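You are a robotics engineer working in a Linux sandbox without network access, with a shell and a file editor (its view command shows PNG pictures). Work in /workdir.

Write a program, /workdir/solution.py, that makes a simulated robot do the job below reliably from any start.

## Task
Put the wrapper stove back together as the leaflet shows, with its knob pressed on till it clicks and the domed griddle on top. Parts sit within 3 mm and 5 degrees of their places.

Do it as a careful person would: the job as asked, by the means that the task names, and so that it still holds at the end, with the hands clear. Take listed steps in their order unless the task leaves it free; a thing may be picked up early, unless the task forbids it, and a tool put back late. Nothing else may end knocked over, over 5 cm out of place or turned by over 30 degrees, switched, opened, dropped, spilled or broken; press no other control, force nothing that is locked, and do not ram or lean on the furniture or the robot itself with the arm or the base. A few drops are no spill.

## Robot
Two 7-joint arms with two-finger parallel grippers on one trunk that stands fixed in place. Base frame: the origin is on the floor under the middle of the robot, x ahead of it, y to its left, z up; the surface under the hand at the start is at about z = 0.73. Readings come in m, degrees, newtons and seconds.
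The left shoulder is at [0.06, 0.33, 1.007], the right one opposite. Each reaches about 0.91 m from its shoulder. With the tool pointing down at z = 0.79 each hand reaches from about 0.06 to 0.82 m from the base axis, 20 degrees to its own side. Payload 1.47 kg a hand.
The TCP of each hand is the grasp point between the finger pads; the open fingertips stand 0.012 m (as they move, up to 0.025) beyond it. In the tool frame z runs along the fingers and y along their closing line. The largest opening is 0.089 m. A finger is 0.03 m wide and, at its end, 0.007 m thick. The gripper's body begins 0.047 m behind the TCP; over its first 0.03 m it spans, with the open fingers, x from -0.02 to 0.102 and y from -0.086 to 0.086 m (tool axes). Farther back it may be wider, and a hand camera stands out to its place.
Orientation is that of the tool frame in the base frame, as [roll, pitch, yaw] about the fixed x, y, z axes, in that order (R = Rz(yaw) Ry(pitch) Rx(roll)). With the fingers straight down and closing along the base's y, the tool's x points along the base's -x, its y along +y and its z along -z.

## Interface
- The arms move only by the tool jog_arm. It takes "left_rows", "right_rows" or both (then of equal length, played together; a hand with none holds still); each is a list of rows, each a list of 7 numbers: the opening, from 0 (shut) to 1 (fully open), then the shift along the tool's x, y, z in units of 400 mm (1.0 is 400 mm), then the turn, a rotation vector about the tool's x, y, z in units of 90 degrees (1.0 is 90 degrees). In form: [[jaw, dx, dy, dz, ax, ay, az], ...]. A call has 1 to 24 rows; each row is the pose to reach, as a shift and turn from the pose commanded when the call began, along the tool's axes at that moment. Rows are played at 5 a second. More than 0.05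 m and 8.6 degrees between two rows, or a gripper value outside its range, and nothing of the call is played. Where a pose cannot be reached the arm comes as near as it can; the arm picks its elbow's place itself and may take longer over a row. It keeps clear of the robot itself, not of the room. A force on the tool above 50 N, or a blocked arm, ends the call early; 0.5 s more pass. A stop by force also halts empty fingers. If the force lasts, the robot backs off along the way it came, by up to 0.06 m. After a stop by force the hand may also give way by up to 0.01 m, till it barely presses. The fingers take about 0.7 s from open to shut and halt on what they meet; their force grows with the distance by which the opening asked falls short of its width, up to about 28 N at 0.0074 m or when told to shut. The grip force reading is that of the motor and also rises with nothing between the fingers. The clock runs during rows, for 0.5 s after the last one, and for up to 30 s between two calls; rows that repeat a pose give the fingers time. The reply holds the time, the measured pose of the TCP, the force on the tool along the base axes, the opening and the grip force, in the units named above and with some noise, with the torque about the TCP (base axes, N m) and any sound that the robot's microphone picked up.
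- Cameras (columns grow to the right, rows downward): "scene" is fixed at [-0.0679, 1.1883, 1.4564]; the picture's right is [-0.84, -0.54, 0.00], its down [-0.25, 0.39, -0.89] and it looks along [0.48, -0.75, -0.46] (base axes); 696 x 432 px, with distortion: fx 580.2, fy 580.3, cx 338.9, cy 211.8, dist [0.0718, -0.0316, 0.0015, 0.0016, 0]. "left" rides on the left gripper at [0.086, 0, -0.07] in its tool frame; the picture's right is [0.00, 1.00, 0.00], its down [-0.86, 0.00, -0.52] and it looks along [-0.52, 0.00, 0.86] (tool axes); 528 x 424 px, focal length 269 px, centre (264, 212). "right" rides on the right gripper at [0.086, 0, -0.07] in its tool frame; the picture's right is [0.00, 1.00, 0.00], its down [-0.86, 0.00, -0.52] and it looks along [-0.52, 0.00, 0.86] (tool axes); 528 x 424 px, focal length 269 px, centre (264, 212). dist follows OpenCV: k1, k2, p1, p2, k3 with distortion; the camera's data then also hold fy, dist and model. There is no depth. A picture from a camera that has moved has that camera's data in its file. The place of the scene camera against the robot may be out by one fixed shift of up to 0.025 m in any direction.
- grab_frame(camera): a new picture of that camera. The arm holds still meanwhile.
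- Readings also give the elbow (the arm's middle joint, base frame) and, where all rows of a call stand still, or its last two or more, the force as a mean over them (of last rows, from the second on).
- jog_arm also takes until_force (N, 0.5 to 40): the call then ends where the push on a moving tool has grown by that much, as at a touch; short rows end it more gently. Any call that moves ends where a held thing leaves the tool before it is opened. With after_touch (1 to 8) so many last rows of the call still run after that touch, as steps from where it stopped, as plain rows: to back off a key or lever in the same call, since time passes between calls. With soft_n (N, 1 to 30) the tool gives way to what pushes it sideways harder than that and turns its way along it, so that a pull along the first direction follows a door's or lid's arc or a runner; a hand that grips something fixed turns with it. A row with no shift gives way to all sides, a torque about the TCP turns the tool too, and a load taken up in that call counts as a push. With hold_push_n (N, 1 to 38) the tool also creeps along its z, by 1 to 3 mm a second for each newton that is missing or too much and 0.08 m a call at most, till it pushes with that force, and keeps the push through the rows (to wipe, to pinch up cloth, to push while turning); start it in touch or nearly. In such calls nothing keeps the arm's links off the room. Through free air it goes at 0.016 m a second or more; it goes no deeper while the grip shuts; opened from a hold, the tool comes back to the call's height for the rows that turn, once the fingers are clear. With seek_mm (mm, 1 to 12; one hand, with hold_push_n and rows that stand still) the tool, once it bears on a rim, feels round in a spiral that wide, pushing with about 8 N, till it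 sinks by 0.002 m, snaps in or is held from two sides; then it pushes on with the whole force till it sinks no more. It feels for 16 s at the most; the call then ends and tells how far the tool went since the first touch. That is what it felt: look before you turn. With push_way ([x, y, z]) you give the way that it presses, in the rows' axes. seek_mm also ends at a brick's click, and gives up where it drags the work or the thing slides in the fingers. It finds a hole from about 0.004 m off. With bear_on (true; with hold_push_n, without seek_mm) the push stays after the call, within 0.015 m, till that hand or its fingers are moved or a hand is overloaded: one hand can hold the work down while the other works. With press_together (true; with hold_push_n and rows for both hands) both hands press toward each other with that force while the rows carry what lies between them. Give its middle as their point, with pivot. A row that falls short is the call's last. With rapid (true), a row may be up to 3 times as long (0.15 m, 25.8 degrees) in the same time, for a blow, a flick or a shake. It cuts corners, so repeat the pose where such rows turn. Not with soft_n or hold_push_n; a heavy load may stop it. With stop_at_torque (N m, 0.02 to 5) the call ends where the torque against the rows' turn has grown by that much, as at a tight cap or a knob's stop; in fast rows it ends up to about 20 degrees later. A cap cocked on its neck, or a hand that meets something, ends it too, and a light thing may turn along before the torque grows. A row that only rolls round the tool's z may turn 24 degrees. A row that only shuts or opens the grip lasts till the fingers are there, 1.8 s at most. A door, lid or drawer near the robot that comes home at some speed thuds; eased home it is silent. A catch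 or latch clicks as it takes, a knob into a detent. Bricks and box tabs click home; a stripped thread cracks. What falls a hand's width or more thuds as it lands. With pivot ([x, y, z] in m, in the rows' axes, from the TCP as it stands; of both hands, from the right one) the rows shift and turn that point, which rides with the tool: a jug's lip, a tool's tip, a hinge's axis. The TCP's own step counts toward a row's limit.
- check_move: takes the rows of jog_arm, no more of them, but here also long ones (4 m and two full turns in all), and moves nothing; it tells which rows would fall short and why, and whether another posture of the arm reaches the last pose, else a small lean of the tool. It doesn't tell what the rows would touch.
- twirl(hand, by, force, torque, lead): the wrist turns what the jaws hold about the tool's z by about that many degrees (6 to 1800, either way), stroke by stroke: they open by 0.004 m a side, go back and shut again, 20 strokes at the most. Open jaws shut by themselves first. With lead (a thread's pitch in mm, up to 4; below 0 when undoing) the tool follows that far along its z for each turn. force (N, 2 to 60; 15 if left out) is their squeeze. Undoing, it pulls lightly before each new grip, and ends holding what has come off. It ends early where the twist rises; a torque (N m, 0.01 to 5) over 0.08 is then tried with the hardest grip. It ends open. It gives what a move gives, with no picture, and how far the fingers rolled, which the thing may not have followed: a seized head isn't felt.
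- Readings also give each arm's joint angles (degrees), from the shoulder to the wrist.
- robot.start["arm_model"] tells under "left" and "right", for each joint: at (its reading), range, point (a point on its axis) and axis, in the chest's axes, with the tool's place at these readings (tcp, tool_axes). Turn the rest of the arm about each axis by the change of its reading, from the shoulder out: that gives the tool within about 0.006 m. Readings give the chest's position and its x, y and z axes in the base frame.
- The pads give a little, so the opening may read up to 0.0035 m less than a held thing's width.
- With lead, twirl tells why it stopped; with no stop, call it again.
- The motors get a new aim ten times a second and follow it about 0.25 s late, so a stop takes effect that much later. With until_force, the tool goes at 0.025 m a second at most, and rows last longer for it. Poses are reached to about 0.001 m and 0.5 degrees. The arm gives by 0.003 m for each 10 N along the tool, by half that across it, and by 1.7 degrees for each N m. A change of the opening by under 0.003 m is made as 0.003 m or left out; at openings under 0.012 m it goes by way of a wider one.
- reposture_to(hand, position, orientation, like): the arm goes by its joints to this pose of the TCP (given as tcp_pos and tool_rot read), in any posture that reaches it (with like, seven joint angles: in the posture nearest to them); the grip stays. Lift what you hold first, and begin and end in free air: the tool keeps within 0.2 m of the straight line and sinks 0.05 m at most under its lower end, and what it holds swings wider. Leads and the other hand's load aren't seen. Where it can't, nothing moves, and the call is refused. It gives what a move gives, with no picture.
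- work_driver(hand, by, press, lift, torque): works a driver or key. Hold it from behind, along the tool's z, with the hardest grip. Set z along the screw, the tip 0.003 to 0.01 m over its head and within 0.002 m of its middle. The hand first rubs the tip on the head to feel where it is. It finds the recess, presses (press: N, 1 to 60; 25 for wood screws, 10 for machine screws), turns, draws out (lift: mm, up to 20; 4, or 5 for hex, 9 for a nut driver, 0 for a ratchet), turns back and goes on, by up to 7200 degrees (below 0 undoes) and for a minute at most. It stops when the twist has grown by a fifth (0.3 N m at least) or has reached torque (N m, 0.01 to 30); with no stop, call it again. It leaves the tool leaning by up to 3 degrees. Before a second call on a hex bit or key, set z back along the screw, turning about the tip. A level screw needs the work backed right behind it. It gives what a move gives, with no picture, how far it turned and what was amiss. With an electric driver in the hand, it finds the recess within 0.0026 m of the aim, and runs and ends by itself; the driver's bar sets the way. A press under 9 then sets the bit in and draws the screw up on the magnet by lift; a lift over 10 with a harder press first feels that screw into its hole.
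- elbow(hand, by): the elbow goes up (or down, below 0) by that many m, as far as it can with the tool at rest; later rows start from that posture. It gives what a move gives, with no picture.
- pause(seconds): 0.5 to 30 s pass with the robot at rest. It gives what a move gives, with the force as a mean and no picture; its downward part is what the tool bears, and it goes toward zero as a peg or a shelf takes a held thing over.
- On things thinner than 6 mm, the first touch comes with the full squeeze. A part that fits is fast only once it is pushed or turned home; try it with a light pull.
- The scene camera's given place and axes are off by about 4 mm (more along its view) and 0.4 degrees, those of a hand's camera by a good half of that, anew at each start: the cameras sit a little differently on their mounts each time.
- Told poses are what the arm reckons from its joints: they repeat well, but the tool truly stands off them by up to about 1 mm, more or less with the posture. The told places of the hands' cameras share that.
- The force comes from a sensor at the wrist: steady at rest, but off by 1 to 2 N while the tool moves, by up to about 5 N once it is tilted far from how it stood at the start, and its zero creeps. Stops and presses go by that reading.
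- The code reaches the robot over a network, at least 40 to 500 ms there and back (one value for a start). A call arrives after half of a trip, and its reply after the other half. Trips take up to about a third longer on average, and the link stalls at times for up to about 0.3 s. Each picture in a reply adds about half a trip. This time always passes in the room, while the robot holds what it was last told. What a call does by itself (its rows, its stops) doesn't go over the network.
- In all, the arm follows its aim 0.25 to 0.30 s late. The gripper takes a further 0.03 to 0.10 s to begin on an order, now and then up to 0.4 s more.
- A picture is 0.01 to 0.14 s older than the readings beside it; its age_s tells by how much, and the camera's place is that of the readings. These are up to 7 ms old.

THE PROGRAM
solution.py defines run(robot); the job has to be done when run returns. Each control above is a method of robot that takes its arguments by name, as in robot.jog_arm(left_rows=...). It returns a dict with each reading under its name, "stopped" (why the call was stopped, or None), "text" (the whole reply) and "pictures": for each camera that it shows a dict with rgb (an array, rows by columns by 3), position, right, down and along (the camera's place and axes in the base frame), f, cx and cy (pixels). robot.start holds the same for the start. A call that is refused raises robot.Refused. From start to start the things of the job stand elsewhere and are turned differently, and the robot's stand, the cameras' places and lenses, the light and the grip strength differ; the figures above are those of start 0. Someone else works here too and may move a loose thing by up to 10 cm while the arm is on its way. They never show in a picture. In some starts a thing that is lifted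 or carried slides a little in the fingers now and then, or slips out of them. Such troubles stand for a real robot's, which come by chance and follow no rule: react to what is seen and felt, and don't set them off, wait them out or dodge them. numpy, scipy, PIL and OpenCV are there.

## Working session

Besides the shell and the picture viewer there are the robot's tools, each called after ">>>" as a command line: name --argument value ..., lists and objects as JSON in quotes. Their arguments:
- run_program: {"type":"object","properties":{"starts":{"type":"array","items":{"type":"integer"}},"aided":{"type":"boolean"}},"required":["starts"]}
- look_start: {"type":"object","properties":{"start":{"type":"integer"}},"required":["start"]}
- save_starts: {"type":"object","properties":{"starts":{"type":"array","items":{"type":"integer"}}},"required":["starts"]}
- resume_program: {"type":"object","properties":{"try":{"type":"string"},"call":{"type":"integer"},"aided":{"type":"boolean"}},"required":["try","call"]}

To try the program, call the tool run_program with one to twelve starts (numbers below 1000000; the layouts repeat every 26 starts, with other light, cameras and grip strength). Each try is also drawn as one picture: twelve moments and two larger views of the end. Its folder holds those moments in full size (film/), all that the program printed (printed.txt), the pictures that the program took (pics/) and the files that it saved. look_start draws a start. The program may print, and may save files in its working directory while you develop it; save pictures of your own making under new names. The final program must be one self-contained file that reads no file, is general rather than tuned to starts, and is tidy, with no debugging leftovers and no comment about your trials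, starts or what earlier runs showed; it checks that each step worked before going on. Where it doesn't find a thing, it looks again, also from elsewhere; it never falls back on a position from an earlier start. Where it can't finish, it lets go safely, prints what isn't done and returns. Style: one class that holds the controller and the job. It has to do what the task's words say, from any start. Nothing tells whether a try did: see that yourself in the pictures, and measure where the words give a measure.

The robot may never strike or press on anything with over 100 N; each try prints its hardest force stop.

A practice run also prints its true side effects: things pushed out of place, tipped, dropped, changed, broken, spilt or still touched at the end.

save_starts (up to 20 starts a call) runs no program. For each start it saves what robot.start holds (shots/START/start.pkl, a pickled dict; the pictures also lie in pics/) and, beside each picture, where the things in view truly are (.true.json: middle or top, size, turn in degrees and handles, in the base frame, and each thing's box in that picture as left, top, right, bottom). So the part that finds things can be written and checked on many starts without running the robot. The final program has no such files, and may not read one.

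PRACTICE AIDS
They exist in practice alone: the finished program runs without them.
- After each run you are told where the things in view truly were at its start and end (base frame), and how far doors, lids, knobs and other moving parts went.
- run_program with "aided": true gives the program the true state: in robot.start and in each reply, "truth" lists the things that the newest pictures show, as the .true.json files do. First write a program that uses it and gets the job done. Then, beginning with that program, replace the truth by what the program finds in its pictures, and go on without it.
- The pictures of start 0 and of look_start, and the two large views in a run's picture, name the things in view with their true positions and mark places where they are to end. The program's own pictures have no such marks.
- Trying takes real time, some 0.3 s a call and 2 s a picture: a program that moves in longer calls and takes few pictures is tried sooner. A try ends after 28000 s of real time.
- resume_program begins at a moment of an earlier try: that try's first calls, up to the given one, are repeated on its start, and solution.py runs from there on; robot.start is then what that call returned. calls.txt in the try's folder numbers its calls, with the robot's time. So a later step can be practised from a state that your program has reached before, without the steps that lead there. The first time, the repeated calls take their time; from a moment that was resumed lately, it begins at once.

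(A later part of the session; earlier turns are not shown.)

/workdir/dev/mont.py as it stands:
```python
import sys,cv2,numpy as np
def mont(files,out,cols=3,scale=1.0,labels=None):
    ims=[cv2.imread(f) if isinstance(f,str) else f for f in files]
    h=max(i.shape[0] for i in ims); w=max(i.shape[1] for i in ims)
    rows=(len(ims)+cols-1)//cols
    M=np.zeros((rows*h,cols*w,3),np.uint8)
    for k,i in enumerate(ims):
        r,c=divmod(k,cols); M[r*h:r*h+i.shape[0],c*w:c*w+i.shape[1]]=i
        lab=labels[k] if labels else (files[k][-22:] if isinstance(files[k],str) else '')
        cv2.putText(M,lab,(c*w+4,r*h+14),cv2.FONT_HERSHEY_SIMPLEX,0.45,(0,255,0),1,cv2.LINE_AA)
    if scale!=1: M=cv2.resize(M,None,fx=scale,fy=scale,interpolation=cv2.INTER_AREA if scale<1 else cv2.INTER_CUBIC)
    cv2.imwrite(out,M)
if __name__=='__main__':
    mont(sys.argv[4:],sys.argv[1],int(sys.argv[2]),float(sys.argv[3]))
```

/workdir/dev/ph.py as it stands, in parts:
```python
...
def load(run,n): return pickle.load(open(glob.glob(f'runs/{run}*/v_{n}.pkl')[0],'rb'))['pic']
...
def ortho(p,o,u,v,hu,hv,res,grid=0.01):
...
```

>>> run_program --starts '[23,5]' --aided true

```text
start 23: the program ran to its end; ended at 107 s after 45 calls; force stops 0; side effects: none; picture: runs/009_start23/film.png
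truly, at the start (base frame, m): drip dish middle [0.505, 0.144, 0.746], turned -90.0 degrees; burner head middle [0.718, -0.242, 0.761], turned -150.0 degrees; brass flame ring middle [0.427, -0.061, 0.743], turned 129.0 degrees; burner cap middle [0.593, -0.245, 0.746], turned 152.0 degrees; red wind guard middle [0.5, 0.349, 0.756], turned 79.0 degrees; pan support middle [0.746, 0.325, 0.776], turned 107.0 degrees; domed wrapper griddle middle [0.694, -0.461, 0.754], turned 91.0 degrees; gas knob middle [0.466, -0.182, 0.748], turned 100.0 degrees; stove body middle [0.628, -0.063, 0.788], turned -90.0 degrees; white prep board middle [0.595, -0.063, 0.734], turned -90.0 degrees
truly, at the end (base frame, m): drip dish middle [0.505, 0.144, 0.746], turned -90.0 degrees; burner head middle [0.718, -0.242, 0.761], turned -150.0 degrees; brass flame ring middle [0.427, -0.061, 0.743], turned 129.0 degrees; burner cap middle [0.593, -0.245, 0.746], turned 152.0 degrees; red wind guard middle [0.5, 0.349, 0.756], turned 79.0 degrees; pan support middle [0.746, 0.325, 0.776], turned 107.0 degrees; domed wrapper griddle middle [0.694, -0.461, 0.754], turned 91.0 degrees; gas knob middle [0.466, -0.182, 0.748], turned 100.0 degrees
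A right 4.4 [0.5002, -0.1002, 1.1202] [180.0, 0.0, -179.8] [36.5, 4.9, -9.5, 86.0, 0.8, 89.1, -153.2]
S1 right 7.6 [0.585, -0.0456, 1.0057] [180.0, 10.1, 149.8] [39.9, 20.2, -10.2, 86.3, -5.7, 68.9, -117.4]
W1 right 11.7 [0.5506, -0.3479, 1.0761] [-179.8, -0.1, 110.0] [20.5, 2.9, -23.3, 95.9, 1.2, 81.8, -113.0]
W2 right 22.0 [0.5797, -0.3314, 1.0765] [179.8, 0.0, -90.0] [1.2, 8.4, -1.4, 88.7, 0.2, 83.0, 89.7]
S2 right 25.7 [0.6089, -0.099, 1.0054] [-179.8, 10.1, -105.0] [15.0, 18.7, 5.8, 88.5, 6.8, 66.9, 123.2]
gas knob right 33.0 [0.4228, -0.2122, 0.8779] [-180.0, 0.2, 50.1] [8.2, -9.4, 9.8, 142.9, 2.1, 46.6, -33.7]
burner head right 37.8 [0.6879, -0.2404, 0.8907] [179.9, 0.1, -47.0] [9.4, 36.3, -1.7, 78.7, 1.1, 65.1, 54.4]
brass flame ring right 42.0 [0.4137, -0.0148, 0.8715] [-179.7, -0.1, -93.4] [36.5, 7.7, 5.4, 124.4, -1.3, 47.7, 136.2]
burner cap right 46.6 [0.5661, -0.2618, 0.8748] [-179.8, -0.1, -2.5] [9.6, 13.7, -2.1, 115.7, 0.8, 50.4, 9.5]
domed wrapper griddle right 50.2 [0.666, -0.4491, 0.9573] [179.8, -9.8, -33.4] [0.6, 22.7, -12.5, 91.8, 0.9, 56.9, 22.3]
S1 left 64.1 [0.5805, -0.0743, 1.006] [179.9, 10.1, -165.0] [39.9, 34.2, 1.3, 65.0, -9.5, 75.4, -122.0]
W1 left 68.2 [0.5523, 0.2192, 1.0747] [-179.9, 0.1, -109.9] [22.1, 5.1, -10.0, 93.3, 0.8, 81.6, -97.8]
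W2 left 76.7 [0.5771, 0.2069, 1.0758] [-179.9, 0.0, 90.0] [33.9, 11.8, -23.7, 85.5, 4.7, 83.8, 100.2]
S2 left 80.5 [0.6059, -0.0256, 1.0058] [-180.0, 9.8, 104.6] [41.7, 31.5, -16.2, 70.6, 16.2, 72.8, 128.9]
drip dish left 90.0 [0.5203, 0.1481, 0.8761] [-179.8, 0.2, -120.7] [13.3, 10.9, 8.6, 119.4, -2.3, 49.5, -97.4]
red wind guard left 97.1 [0.4807, 0.3431, 0.8862] [-180.0, 0.1, 31.1] [3.9, -2.9, -5.6, 134.4, -0.3, 48.5, 29.5]
pan support left 102.1 [0.7085, 0.3402, 0.9797] [-179.9, -9.6, -69.4] [-4.7, 34.3, 0.9, 68.5, 9.0, 74.5, -75.6]

start 5: the program ran to its end; ended at 110 s after 47 calls; force stops 0; side effects: none; picture: runs/009_start5/film.png
truly, at the start (base frame, m): drip dish middle [0.574, 0.034, 0.746], turned 175.0 degrees; burner head middle [0.638, -0.4, 0.761], turned -179.0 degrees; brass flame ring middle [0.557, -0.391, 0.743], turned -74.0 degrees; burner cap middle [0.383, -0.352, 0.746], turned 150.0 degrees; red wind guard middle [0.446, 0.27, 0.756], turned 25.0 degrees; pan support middle [0.669, 0.242, 0.776], turned -83.0 degrees; domed wrapper griddle middle [0.58, -0.582, 0.752], turned -14.0 degrees; gas knob middle [0.385, -0.216, 0.748], turned 0.0 degrees; stove body middle [0.578, -0.163, 0.788], turned -90.0 degrees; white prep board middle [0.545, -0.163, 0.734], turned -90.0 degrees
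truly, at the end (base frame, m): drip dish middle [0.574, 0.034, 0.746], turned 175.0 degrees; burner head middle [0.638, -0.4, 0.761], turned -179.0 degrees; brass flame ring middle [0.557, -0.391, 0.743], turned -74.0 degrees; burner cap middle [0.383, -0.352, 0.746], turned 150.0 degrees; red wind guard middle [0.446, 0.27, 0.756], turned 25.0 degrees; pan support middle [0.669, 0.242, 0.776], turned -83.0 degrees; domed wrapper griddle middle [0.58, -0.582, 0.752], turned -14.0 degrees; gas knob middle [0.385, -0.216, 0.748], turned 0.0 degrees; stove body middle [0.578, -0.163, 0.788], turned -90.0 degrees
A right 9.6 [0.5002, -0.0998, 1.1198] [179.9, 0.1, -180.0] [17.9, 4.8, 10.3, 86.3, -0.8, 88.9, -151.8]
S1 right 12.2 [0.5638, -0.1604, 1.0092] [-179.8, -0.1, 150.0] [13.9, 10.9, 5.3, 96.6, -1.1, 72.8, -130.7]
W1 right 16.0 [0.5026, -0.4466, 1.0755] [179.7, 0.0, 110.0] [-3.3, -4.4, -11.0, 104.0, -0.7, 80.1, -124.2]
W2 right 24.0 [0.5273, -0.4322, 1.075] [179.9, -0.2, -89.8] [-5.7, -0.1, -6.6, 99.2, -0.2, 80.9, 77.6]
S2 right 27.6 [0.5674, -0.1664, 1.0096] [-179.7, 0.1, -105.1] [11.1, 10.8, 7.6, 96.8, -1.6, 72.2, 124.1]
gas knob right 35.6 [0.4101, -0.2231, 0.8767] [180.0, -0.1, 84.7] [13.9, -12.3, 3.0, 146.1, 1.1, 46.3, -68.6]
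burner head right 39.2 [0.6204, -0.4117, 0.8912] [179.8, -0.1, 63.1] [-0.7, 22.5, -8.7, 100.5, 4.0, 57.0, -74.1]
brass flame ring right 47.9 [0.5077, -0.3804, 0.872] [179.9, -0.1, -107.5] [-5.3, 3.8, -1.2, 129.2, 0.0, 47.1, 101.1]
burner cap right 51.0 [0.3636, -0.3608, 0.8767] [-179.9, 10.3, -158.2] [-10.3, -32.5, 2.3, 164.9, 10.0, 39.0, 142.6]
domed wrapper griddle right 59.7 [0.5779, -0.5751, 0.9568] [-180.0, 0.2, 59.7] [-15.2, 20.7, -12.1, 92.2, 4.4, 67.6, -87.8]
S1 left 73.2 [0.5002, -0.1809, 0.9954] [179.9, 20.0, -164.9] [56.1, 36.5, -1.1, 64.7, -19.1, 72.8, -104.9]
W1 left 76.9 [0.5019, 0.1215, 1.0757] [180.0, 0.0, -110.0] [35.6, 1.9, -10.6, 96.9, 0.4, 81.2, -85.0]
W2 left 85.0 [0.5276, 0.1057, 1.0754] [179.8, -0.2, 89.8] [45.3, 8.5, -21.6, 89.5, 2.9, 82.5, 113.3]
S2 left 88.4 [0.5585, -0.127, 1.0064] [-179.8, 10.4, 105.1] [49.4, 36.6, -14.8, 62.6, 15.8, 74.0, 139.7]
drip dish left 95.9 [0.5858, 0.0743, 0.8759] [179.9, 0.2, -75.0] [16.9, 27.4, 10.8, 95.9, -6.0, 57.5, -45.2]
red wind guard left 99.3 [0.4198, 0.2491, 0.8847] [-180.0, -0.2, -21.1] [9.5, -12.8, 3.1, 145.1, 1.0, 47.5, -9.3]
pan support left 103.3 [0.6655, 0.2321, 0.9801] [180.0, 0.4, 55.9] [9.7, 28.8, -0.9, 75.8, 0.8, 75.6, 64.6]
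```

```bash
cd /workdir; sed -i '/print(tag, h, s.state/d' dev/x6.py; cat dev/src/a_geo.py dev/src/b_things.py dev/src/c_motion.py dev/x6.py > solution.py; python3 - <<'EOF'
import pickle,sys,glob
sys.path.insert(0,'dev'); from mont import mont
V=pickle.load(open('runs/009_start23/views.pkl','rb'))
mont([v['pic']['rgb'][:,:,::-1] for v in V],'pics/m.png',5,0.6,[v['tag'] for v in V])
EOF
```

```text
(no output)
```

View /workdir/pics/m.png

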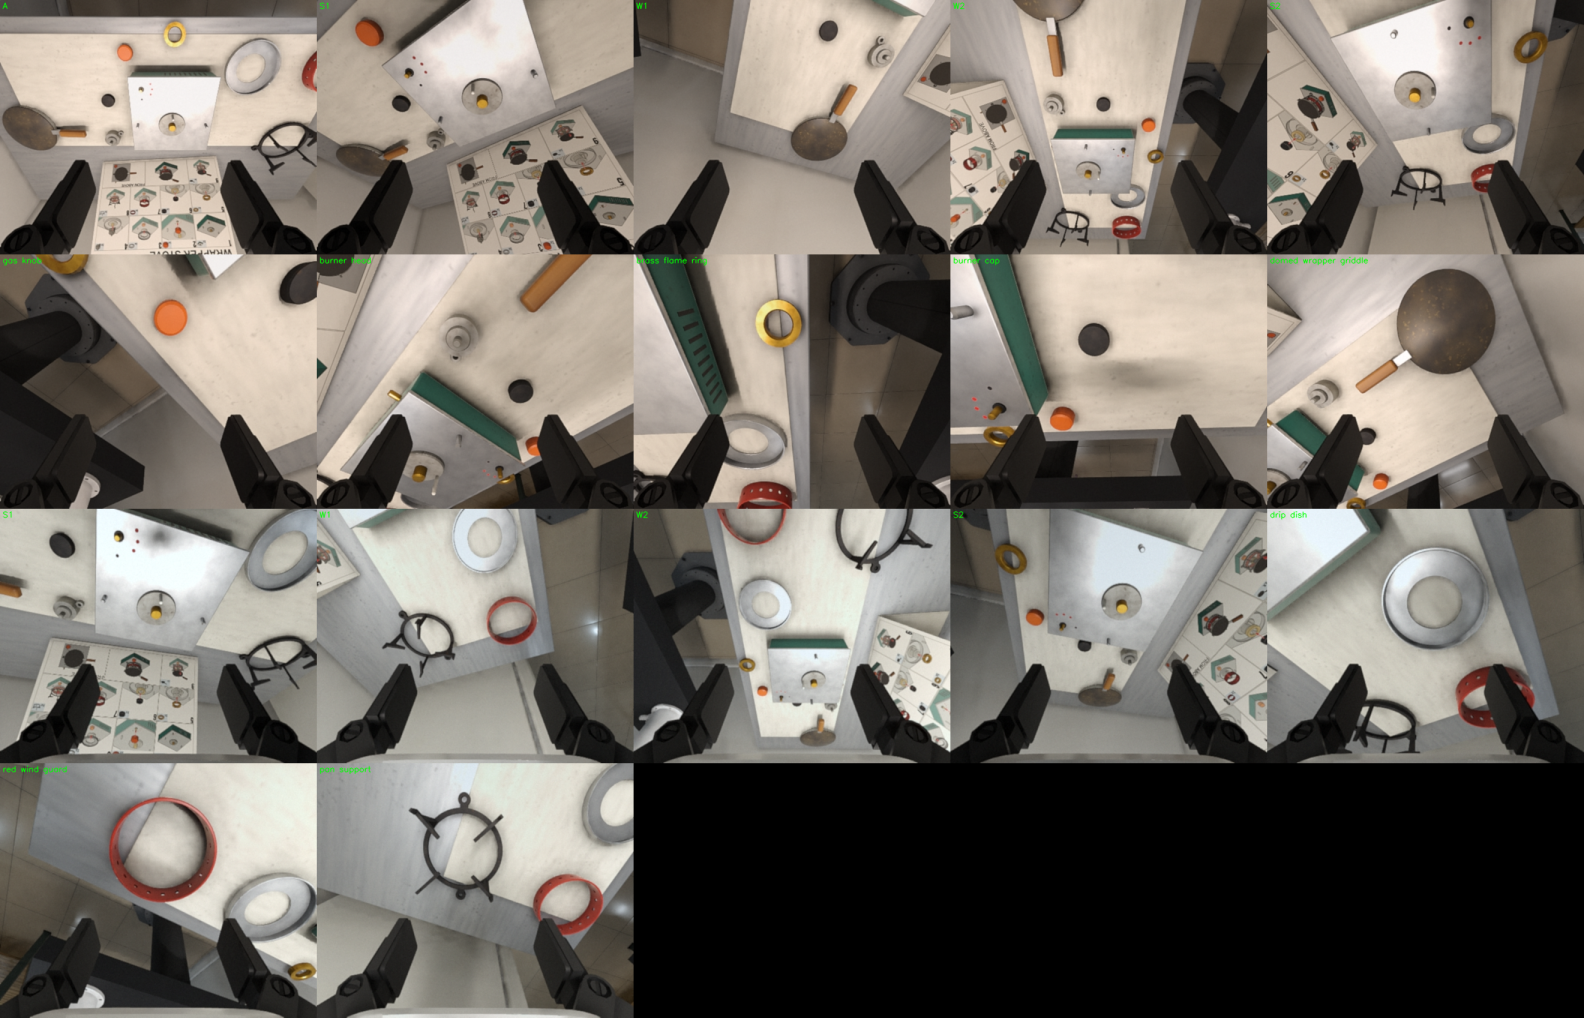

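>>> run_program --starts '[0,1,2,8,10,11,13,14,19,21,22,25]' --aided true

```text
start 0: the program ran to its end; ended at 111 s after 47 calls; force stops 0; side effects: none; picture: runs/010_start0/film.png
truly, at the start (base frame, m): drip dish middle [0.505, 0.244, 0.746], turned -90.0 degrees; burner head middle [0.61, -0.163, 0.761], turned 111.0 degrees; brass flame ring middle [0.441, -0.079, 0.743], turned -159.0 degrees; burner cap middle [0.508, -0.328, 0.746], turned 96.0 degrees; red wind guard middle [0.453, 0.464, 0.754], turned -112.0 degrees; pan support middle [0.748, 0.416, 0.777], turned -174.0 degrees; domed wrapper griddle middle [0.696, -0.371, 0.753], turned -173.0 degrees; gas knob middle [0.464, 0.095, 0.748], turned -29.0 degrees; stove body middle [0.628, 0.037, 0.788], turned -90.0 degrees; white prep board middle [0.595, 0.037, 0.734], turned -90.0 degrees
truly, at the end (base frame, m): drip dish middle [0.505, 0.244, 0.746], turned -90.0 degrees; burner head middle [0.61, -0.163, 0.761], turned 111.0 degrees; brass flame ring middle [0.441, -0.079, 0.743], turned -159.0 degrees; burner cap middle [0.508, -0.328, 0.746], turned 96.0 degrees; red wind guard middle [0.453, 0.464, 0.754], turned -112.0 degrees; pan support middle [0.748, 0.416, 0.777], turned -174.0 degrees; domed wrapper griddle middle [0.696, -0.371, 0.753], turned -173.0 degrees; gas knob middle [0.464, 0.095, 0.748], turned -29.0 degrees

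start 1: the program ran to its end; ended at 117 s after 51 calls; force stops 0; side effects: none; picture: runs/010_start1/film.png
truly, at the start (base frame, m): drip dish middle [0.555, 0.094, 0.746], turned -90.0 degrees; burner head middle [0.596, -0.325, 0.761], turned -64.0 degrees; brass flame ring middle [0.498, -0.151, 0.743], turned 76.0 degrees; burner cap middle [0.482, -0.42, 0.746], turned 118.0 degrees; red wind guard middle [0.545, 0.288, 0.756], turned -132.0 degrees; pan support middle [0.782, 0.237, 0.777], turned -169.0 degrees; domed wrapper griddle middle [0.682, -0.554, 0.752], turned -113.0 degrees; gas knob middle [0.469, -0.244, 0.746], turned 129.0 degrees; stove body middle [0.678, -0.113, 0.788], turned -90.0 degrees; white prep board middle [0.645, -0.113, 0.734], turned -90.0 degrees
truly, at the end (base frame, m): drip dish middle [0.555, 0.094, 0.746], turned -90.0 degrees; burner head middle [0.596, -0.325, 0.761], turned -64.0 degrees; brass flame ring middle [0.498, -0.151, 0.743], turned 76.0 degrees; burner cap middle [0.482, -0.42, 0.746], turned 118.0 degrees; red wind guard middle [0.545, 0.288, 0.756], turned -132.0 degrees; pan support middle [0.782, 0.237, 0.777], turned -169.0 degrees; domed wrapper griddle middle [0.682, -0.554, 0.752], turned -113.0 degrees; gas knob middle [0.469, -0.244, 0.746], turned 129.0 degrees

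start 2: the program ran to its end; ended at 107 s after 45 calls; force stops 0; side effects: none; picture: runs/010_start2/film.png
truly, at the start (base frame, m): drip dish middle [0.455, 0.144, 0.746], turned -90.0 degrees; burner head middle [0.37, -0.1, 0.761], turned -67.0 degrees; brass flame ring middle [0.565, -0.248, 0.743], turned -90.0 degrees; burner cap middle [0.423, -0.268, 0.746], turned -58.0 degrees; red wind guard middle [0.418, 0.39, 0.754], turned -123.0 degrees; pan support middle [0.666, 0.278, 0.777], turned -170.0 degrees; domed wrapper griddle middle [0.609, -0.453, 0.752], turned -9.0 degrees; gas knob middle [0.389, -0.183, 0.748], turned -2.0 degrees; stove body middle [0.578, -0.063, 0.788], turned -90.0 degrees; white prep board middle [0.545, -0.063, 0.734], turned -90.0 degrees
truly, at the end (base frame, m): drip dish middle [0.455, 0.144, 0.746], turned -90.0 degrees; burner head middle [0.37, -0.1, 0.761], turned -67.0 degrees; brass flame ring middle [0.565, -0.248, 0.743], turned -90.0 degrees; burner cap middle [0.423, -0.268, 0.746], turned -58.0 degrees; red wind guard middle [0.418, 0.39, 0.754], turned -123.0 degrees; pan support middle [0.666, 0.278, 0.777], turned -170.0 degrees; domed wrapper griddle middle [0.609, -0.453, 0.752], turned -9.0 degrees; gas knob middle [0.389, -0.183, 0.748], turned -2.0 degrees

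start 8: the program ran to its end; ended at 113 s after 45 calls; force stops 0; side effects: none; picture: runs/010_start8/film.png
truly, at the start (base frame, m): drip dish middle [0.476, 0.194, 0.746], turned -94.0 degrees; burner head middle [0.73, -0.224, 0.761], turned 6.0 degrees; brass flame ring middle [0.418, -0.184, 0.742], turned 108.0 degrees; burner cap middle [0.421, -0.107, 0.745], turned 177.0 degrees; red wind guard middle [0.482, 0.357, 0.756], turned -176.0 degrees; pan support middle [0.713, 0.339, 0.777], turned -121.0 degrees; domed wrapper griddle middle [0.736, -0.461, 0.747], turned -38.0 degrees; gas knob middle [0.434, -0.044, 0.748], turned -97.0 degrees; stove body middle [0.628, -0.013, 0.788], turned -90.0 degrees; white prep board middle [0.595, -0.013, 0.734], turned -90.0 degrees
truly, at the end (base frame, m): drip dish middle [0.476, 0.194, 0.746], turned -94.0 degrees; burner head middle [0.73, -0.224, 0.761], turned 6.0 degrees; brass flame ring middle [0.418, -0.184, 0.742], turned 108.0 degrees; burner cap middle [0.421, -0.107, 0.745], turned 177.0 degrees; red wind guard middle [0.482, 0.357, 0.756], turned -176.0 degrees; pan support middle [0.713, 0.339, 0.777], turned -121.0 degrees; domed wrapper griddle middle [0.736, -0.461, 0.747], turned -38.0 degrees; gas knob middle [0.434, -0.044, 0.748], turned -97.0 degrees

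start 10: the program ran to its end; ended at 105 s after 48 calls; force stops 0; side effects: none; picture: runs/010_start10/film.png
truly, at the start (base frame, m): drip dish middle [0.505, 0.094, 0.746], turned -90.0 degrees; burner head middle [0.715, -0.276, 0.761], turned -142.0 degrees; brass flame ring middle [0.433, -0.24, 0.743], turned -53.0 degrees; burner cap middle [0.527, -0.258, 0.746], turned -90.0 degrees; red wind guard middle [0.466, 0.282, 0.756], turned 29.0 degrees; pan support middle [0.731, 0.265, 0.777], turned 84.0 degrees; domed wrapper griddle middle [0.656, -0.515, 0.752], turned 94.0 degrees; gas knob middle [0.434, -0.38, 0.748], turned 30.0 degrees; stove body middle [0.628, -0.113, 0.788], turned -90.0 degrees; white prep board middle [0.595, -0.113, 0.734], turned -90.0 degrees
truly, at the end (base frame, m): drip dish middle [0.505, 0.094, 0.746], turned -90.0 degrees; burner head middle [0.715, -0.276, 0.761], turned -142.0 degrees; brass flame ring middle [0.433, -0.24, 0.743], turned -53.0 degrees; burner cap middle [0.527, -0.258, 0.746], turned -90.0 degrees; red wind guard middle [0.466, 0.282, 0.756], turned 29.0 degrees; pan support middle [0.731, 0.265, 0.777], turned 84.0 degrees; domed wrapper griddle middle [0.656, -0.515, 0.752], turned 94.0 degrees; gas knob middle [0.434, -0.38, 0.748], turned 30.0 degrees

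start 11: the program ran to its end; ended at 115 s after 48 calls; force stops 0; side effects: none; picture: runs/010_start11/film.png
truly, at the start (base frame, m): drip dish middle [0.555, 0.194, 0.746], turned -90.0 degrees; burner head middle [0.78, -0.188, 0.761], turned -2.0 degrees; brass flame ring middle [0.517, -0.18, 0.743], turned -92.0 degrees; burner cap middle [0.569, -0.366, 0.746], turned -14.0 degrees; red wind guard middle [0.544, 0.372, 0.756], turned 11.0 degrees; pan support middle [0.781, 0.4, 0.775], turned 173.0 degrees; domed wrapper griddle middle [0.744, -0.331, 0.752], turned -1.0 degrees; gas knob middle [0.511, -0.065, 0.748], turned 104.0 degrees; stove body middle [0.678, -0.013, 0.788], turned -90.0 degrees; white prep board middle [0.645, -0.013, 0.734], turned -90.0 degrees
truly, at the end (base frame, m): drip dish middle [0.555, 0.194, 0.746], turned -90.0 degrees; burner head middle [0.78, -0.188, 0.761], turned -2.0 degrees; brass flame ring middle [0.517, -0.18, 0.743], turned -92.0 degrees; burner cap middle [0.569, -0.366, 0.746], turned -14.0 degrees; red wind guard middle [0.544, 0.372, 0.756], turned 11.0 degrees; pan support middle [0.781, 0.4, 0.775], turned 173.0 degrees; domed wrapper griddle middle [0.744, -0.331, 0.752], turned -1.0 degrees; gas knob middle [0.511, -0.065, 0.748], turned 104.0 degrees

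start 13: the program ran to its end; ended at 106 s after 48 calls; force stops 0; side effects: none; picture: runs/010_start13/film.png
truly, at the start (base frame, m): drip dish middle [0.505, 0.044, 0.746], turned -90.0 degrees; burner head middle [0.462, -0.511, 0.761], turned 104.0 degrees; brass flame ring middle [0.599, -0.336, 0.743], turned 42.0 degrees; burner cap middle [0.436, -0.063, 0.746], turned 29.0 degrees; red wind guard middle [0.454, 0.194, 0.756], turned 176.0 degrees; pan support middle [0.664, 0.258, 0.777], turned 30.0 degrees; domed wrapper griddle middle [0.746, -0.559, 0.751], turned 41.0 degrees; gas knob middle [0.436, -0.344, 0.748], turned 2.0 degrees; stove body middle [0.628, -0.163, 0.788], turned -90.0 degrees; white prep board middle [0.595, -0.163, 0.734], turned -90.0 degrees
truly, at the end (base frame, m): drip dish middle [0.505, 0.044, 0.746], turned -90.0 degrees; burner head middle [0.462, -0.511, 0.761], turned 104.0 degrees; brass flame ring middle [0.599, -0.336, 0.743], turned 42.0 degrees; red wind guard middle [0.454, 0.194, 0.756], turned 176.0 degrees; pan support middle [0.664, 0.258, 0.777], turned 30.0 degrees; domed wrapper griddle middle [0.746, -0.559, 0.751], turned 41.0 degrees; gas knob middle [0.436, -0.344, 0.748], turned 2.0 degrees

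start 14: the program ran to its end; ended at 111 s after 49 calls; force stops 0; side effects: none; picture: runs/010_start14/film.png
truly, at the start (base frame, m): drip dish middle [0.555, 0.094, 0.746], turned -90.0 degrees; burner head middle [0.518, -0.404, 0.761], turned 91.0 degrees; brass flame ring middle [0.472, -0.183, 0.743], turned 154.0 degrees; burner cap middle [0.508, -0.097, 0.746], turned 24.0 degrees; red wind guard middle [0.588, 0.322, 0.756], turned 180.0 degrees; pan support middle [0.771, 0.272, 0.777], turned 88.0 degrees; domed wrapper griddle middle [0.761, -0.533, 0.752], turned -52.0 degrees; gas knob middle [0.49, -0.293, 0.748], turned 77.0 degrees
truly, at the end (base frame, m): drip dish middle [0.555, 0.094, 0.746], turned -90.0 degrees; burner head middle [0.518, -0.404, 0.761], turned 91.0 degrees; brass flame ring middle [0.472, -0.183, 0.743], turned 154.0 degrees; burner cap middle [0.508, -0.097, 0.746], turned 24.0 degrees; red wind guard middle [0.588, 0.322, 0.756], turned 180.0 degrees; pan support middle [0.771, 0.272, 0.777], turned 88.0 degrees; domed wrapper griddle middle [0.761, -0.533, 0.752], turned -52.0 degrees; gas knob middle [0.49, -0.293, 0.748], turned 77.0 degrees

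start 19: the program ran to its end; ended at 107 s after 48 calls; force stops 0; side effects: none; picture: runs/010_start19/film.png
truly, at the start (base frame, m): drip dish middle [0.555, 0.094, 0.746], turned -90.0 degrees; burner head middle [0.543, -0.297, 0.761], turned 34.0 degrees; brass flame ring middle [0.72, -0.289, 0.743], turned 19.0 degrees; burner cap middle [0.502, -0.019, 0.746], turned -130.0 degrees; red wind guard middle [0.53, 0.272, 0.756], turned 158.0 degrees; pan support middle [0.776, 0.284, 0.777], turned -24.0 degrees; domed wrapper griddle middle [0.667, -0.458, 0.752], turned 180.0 degrees; gas knob middle [0.494, -0.443, 0.748], turned -1.0 degrees; stove body middle [0.678, -0.113, 0.788], turned -90.0 degrees; white prep board middle [0.645, -0.113, 0.734], turned -90.0 degrees
truly, at the end (base frame, m): drip dish middle [0.555, 0.094, 0.746], turned -90.0 degrees; burner head middle [0.543, -0.297, 0.761], turned 34.0 degrees; brass flame ring middle [0.72, -0.289, 0.743], turned 19.0 degrees; burner cap middle [0.502, -0.019, 0.746], turned -130.0 degrees; red wind guard middle [0.53, 0.272, 0.756], turned 158.0 degrees; pan support middle [0.776, 0.284, 0.777], turned -24.0 degrees; domed wrapper griddle middle [0.667, -0.458, 0.752], turned 180.0 degrees; gas knob middle [0.494, -0.443, 0.748], turned -1.0 degrees

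start 21: the program ran to its end; ended at 110 s after 47 calls; force stops 0; side effects: none; picture: runs/010_start21/film.png
truly, at the start (base frame, m): drip dish middle [0.455, 0.044, 0.746], turned -90.0 degrees; burner head middle [0.597, -0.335, 0.761], turned 49.0 degrees; brass flame ring middle [0.382, -0.336, 0.743], turned -65.0 degrees; burner cap middle [0.385, -0.185, 0.746], turned -55.0 degrees; red wind guard middle [0.414, 0.271, 0.754], turned 157.0 degrees; pan support middle [0.701, 0.202, 0.777], turned 69.0 degrees; domed wrapper griddle middle [0.608, -0.562, 0.752], turned 62.0 degrees; gas knob middle [0.408, -0.458, 0.748], turned 128.0 degrees; stove body middle [0.578, -0.163, 0.788], turned -90.0 degrees; white prep board middle [0.545, -0.163, 0.734], turned -90.0 degrees
truly, at the end (base frame, m): drip dish middle [0.455, 0.044, 0.746], turned -90.0 degrees; burner head middle [0.597, -0.335, 0.761], turned 49.0 degrees; brass flame ring middle [0.382, -0.336, 0.743], turned -65.0 degrees; burner cap middle [0.385, -0.185, 0.746], turned -55.0 degrees; red wind guard middle [0.414, 0.271, 0.754], turned 157.0 degrees; pan support middle [0.701, 0.202, 0.777], turned 69.0 degrees; domed wrapper griddle middle [0.608, -0.562, 0.752], turned 62.0 degrees; gas knob middle [0.408, -0.458, 0.748], turned 128.0 degrees; stove body middle [0.578, -0.163, 0.788], turned -90.0 degrees

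start 22: the program ran to its end; ended at 117 s after 50 calls; force stops 0; side effects: none; picture: runs/010_start22/film.png
truly, at the start (base frame, m): drip dish middle [0.555, 0.094, 0.746], turned -90.0 degrees; burner head middle [0.753, -0.298, 0.761], turned -90.0 degrees; brass flame ring middle [0.503, -0.101, 0.743], turned 7.0 degrees; burner cap middle [0.518, -0.327, 0.746], turned -156.0 degrees; red wind guard middle [0.538, 0.251, 0.756], turned -81.0 degrees; pan support middle [0.809, 0.277, 0.776], turned -12.0 degrees; domed wrapper griddle middle [0.742, -0.549, 0.752], turned -57.0 degrees; gas knob middle [0.503, -0.253, 0.748], turned -68.0 degrees; stove body middle [0.678, -0.113, 0.788], turned -90.0 degrees; white prep board middle [0.645, -0.113, 0.734], turned -90.0 degrees
truly, at the end (base frame, m): drip dish middle [0.555, 0.094, 0.746], turned -90.0 degrees; burner head middle [0.753, -0.298, 0.761], turned -90.0 degrees; brass flame ring middle [0.503, -0.101, 0.743], turned 7.0 degrees; burner cap middle [0.518, -0.327, 0.746], turned -156.0 degrees; red wind guard middle [0.538, 0.251, 0.756], turned -81.0 degrees; pan support middle [0.809, 0.277, 0.776], turned -12.0 degrees; domed wrapper griddle middle [0.742, -0.549, 0.752], turned -57.0 degrees; gas knob middle [0.503, -0.253, 0.748], turned -68.0 degrees

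start 25: the program ran to its end; ended at 99 s after 45 calls; force stops 0; side effects: none; picture: runs/010_start25/film.png
truly, at the start (base frame, m): drip dish middle [0.482, 0.187, 0.746], turned -94.0 degrees; burner head middle [0.703, -0.198, 0.761], turned -90.0 degrees; brass flame ring middle [0.603, -0.19, 0.743], turned 38.0 degrees; burner cap middle [0.487, -0.18, 0.746], turned 120.0 degrees; red wind guard middle [0.458, 0.377, 0.756], turned 2.0 degrees; pan support middle [0.707, 0.379, 0.777], turned 61.0 degrees; domed wrapper griddle middle [0.677, -0.421, 0.752], turned -54.0 degrees; gas knob middle [0.437, -0.254, 0.748], turned 60.0 degrees; stove body middle [0.628, -0.013, 0.788], turned -90.0 degrees; white prep board middle [0.595, -0.013, 0.734], turned -90.0 degrees
truly, at the end (base frame, m): drip dish middle [0.482, 0.187, 0.746], turned -94.0 degrees; burner head middle [0.703, -0.198, 0.761], turned -90.0 degrees; brass flame ring middle [0.603, -0.19, 0.743], turned 38.0 degrees; burner cap middle [0.487, -0.18, 0.746], turned 120.0 degrees; red wind guard middle [0.458, 0.377, 0.756], turned 2.0 degrees; pan support middle [0.707, 0.379, 0.777], turned 61.0 degrees; domed wrapper griddle middle [0.677, -0.421, 0.752], turned -54.0 degrees; gas knob middle [0.437, -0.254, 0.748], turned 60.0 degrees
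```

```bash
cd /workdir; cat > dev/data.py <<'EOF'
import pickle,glob,re,numpy as np,cv2,sys
sys.path.insert(0,'dev'); from mont import mont
np.set_printoptions(precision=2,suppress=True,linewidth=200)
TN={'gas knob':'knob','drip dish':'drip dish','burner head':'burner head','brass flame ring':'brass ring','burner cap':'burner cap','red wind guard':'wind guard','pan support':'pan support','domed wrapper griddle':'griddle','stove body':'stove body','white prep board':'board'}
def sets():
    for f in sorted(glob.glob('runs/009*/views.pkl')+glob.glob('runs/010*/views.pkl'),key=lambda f:int(re.search(r'start(\d+)',f)[1])):
        yield int(re.search(r'start(\d+)',f)[1]),pickle.load(open(f,'rb'))
def rad(a): a=np.radians(a); return np.array([np.cos(a),np.sin(a),0])
CEN={'knob':(0,0,.010),'drip dish':(0,0,.008),'burner head':(-.0075,0,.023),'brass ring':(0,0,.0055),'burner cap':(0,0,.008),'wind guard':(0,0,.018),'pan support':(0,0,.039),'griddle':(.0525,0,.014),'stove body':(.010,0,.05),'board':(0,0,.004)}
YAW={'burner head':90,'stove body':90,'board':90,'pan support':0,'griddle':0}
def err(name,T,t):
    c=T[:3,:3]@CEN[name]+T[:3,3]; e=(c-t['centre'])*1e3
    yaw=np.degrees(np.arctan2(T[1,0],T[0,0])); per=180 if name=='pan support' else 360
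    dy=(yaw-t['yaw']-YAW[name]+per/2)%per-per/2 if name in YAW else 0
    return np.r_[e,np.degrees(np.arccos(np.clip(T[2,2],-1,1)))-t['tilt'],dy]
EOF
python3 - <<'EOF'
exec(open('dev/data.py').read())
from ph import ortho
ims=[]
for s,V in sets():
    T={}
    for v in V: T.update(v['truth'])
    c=np.array(T['stove body']['centre'])-[.01,0,0]; c[2]=.73
    if s in(0,2,8,10,11,13,19,22,23):
        ims.append(ortho(V[0]['pic'],c+[.05,0,0],[0,-1,0],[-1,0,0],.4,.3,.002,.05)); 
        if s in (0,13,22): ims+= [ortho(v['pic'],c+[.05,y,0],[0,-1,0],[-1,0,0],.4,.3,.002,.05) for v in V for y,h in((-.5,'right'),) if v['tag']=='W1' and v['hand']==h]
mont(ims,'pics/m.png',4,1)
EOF
```

```text
(no output)
```

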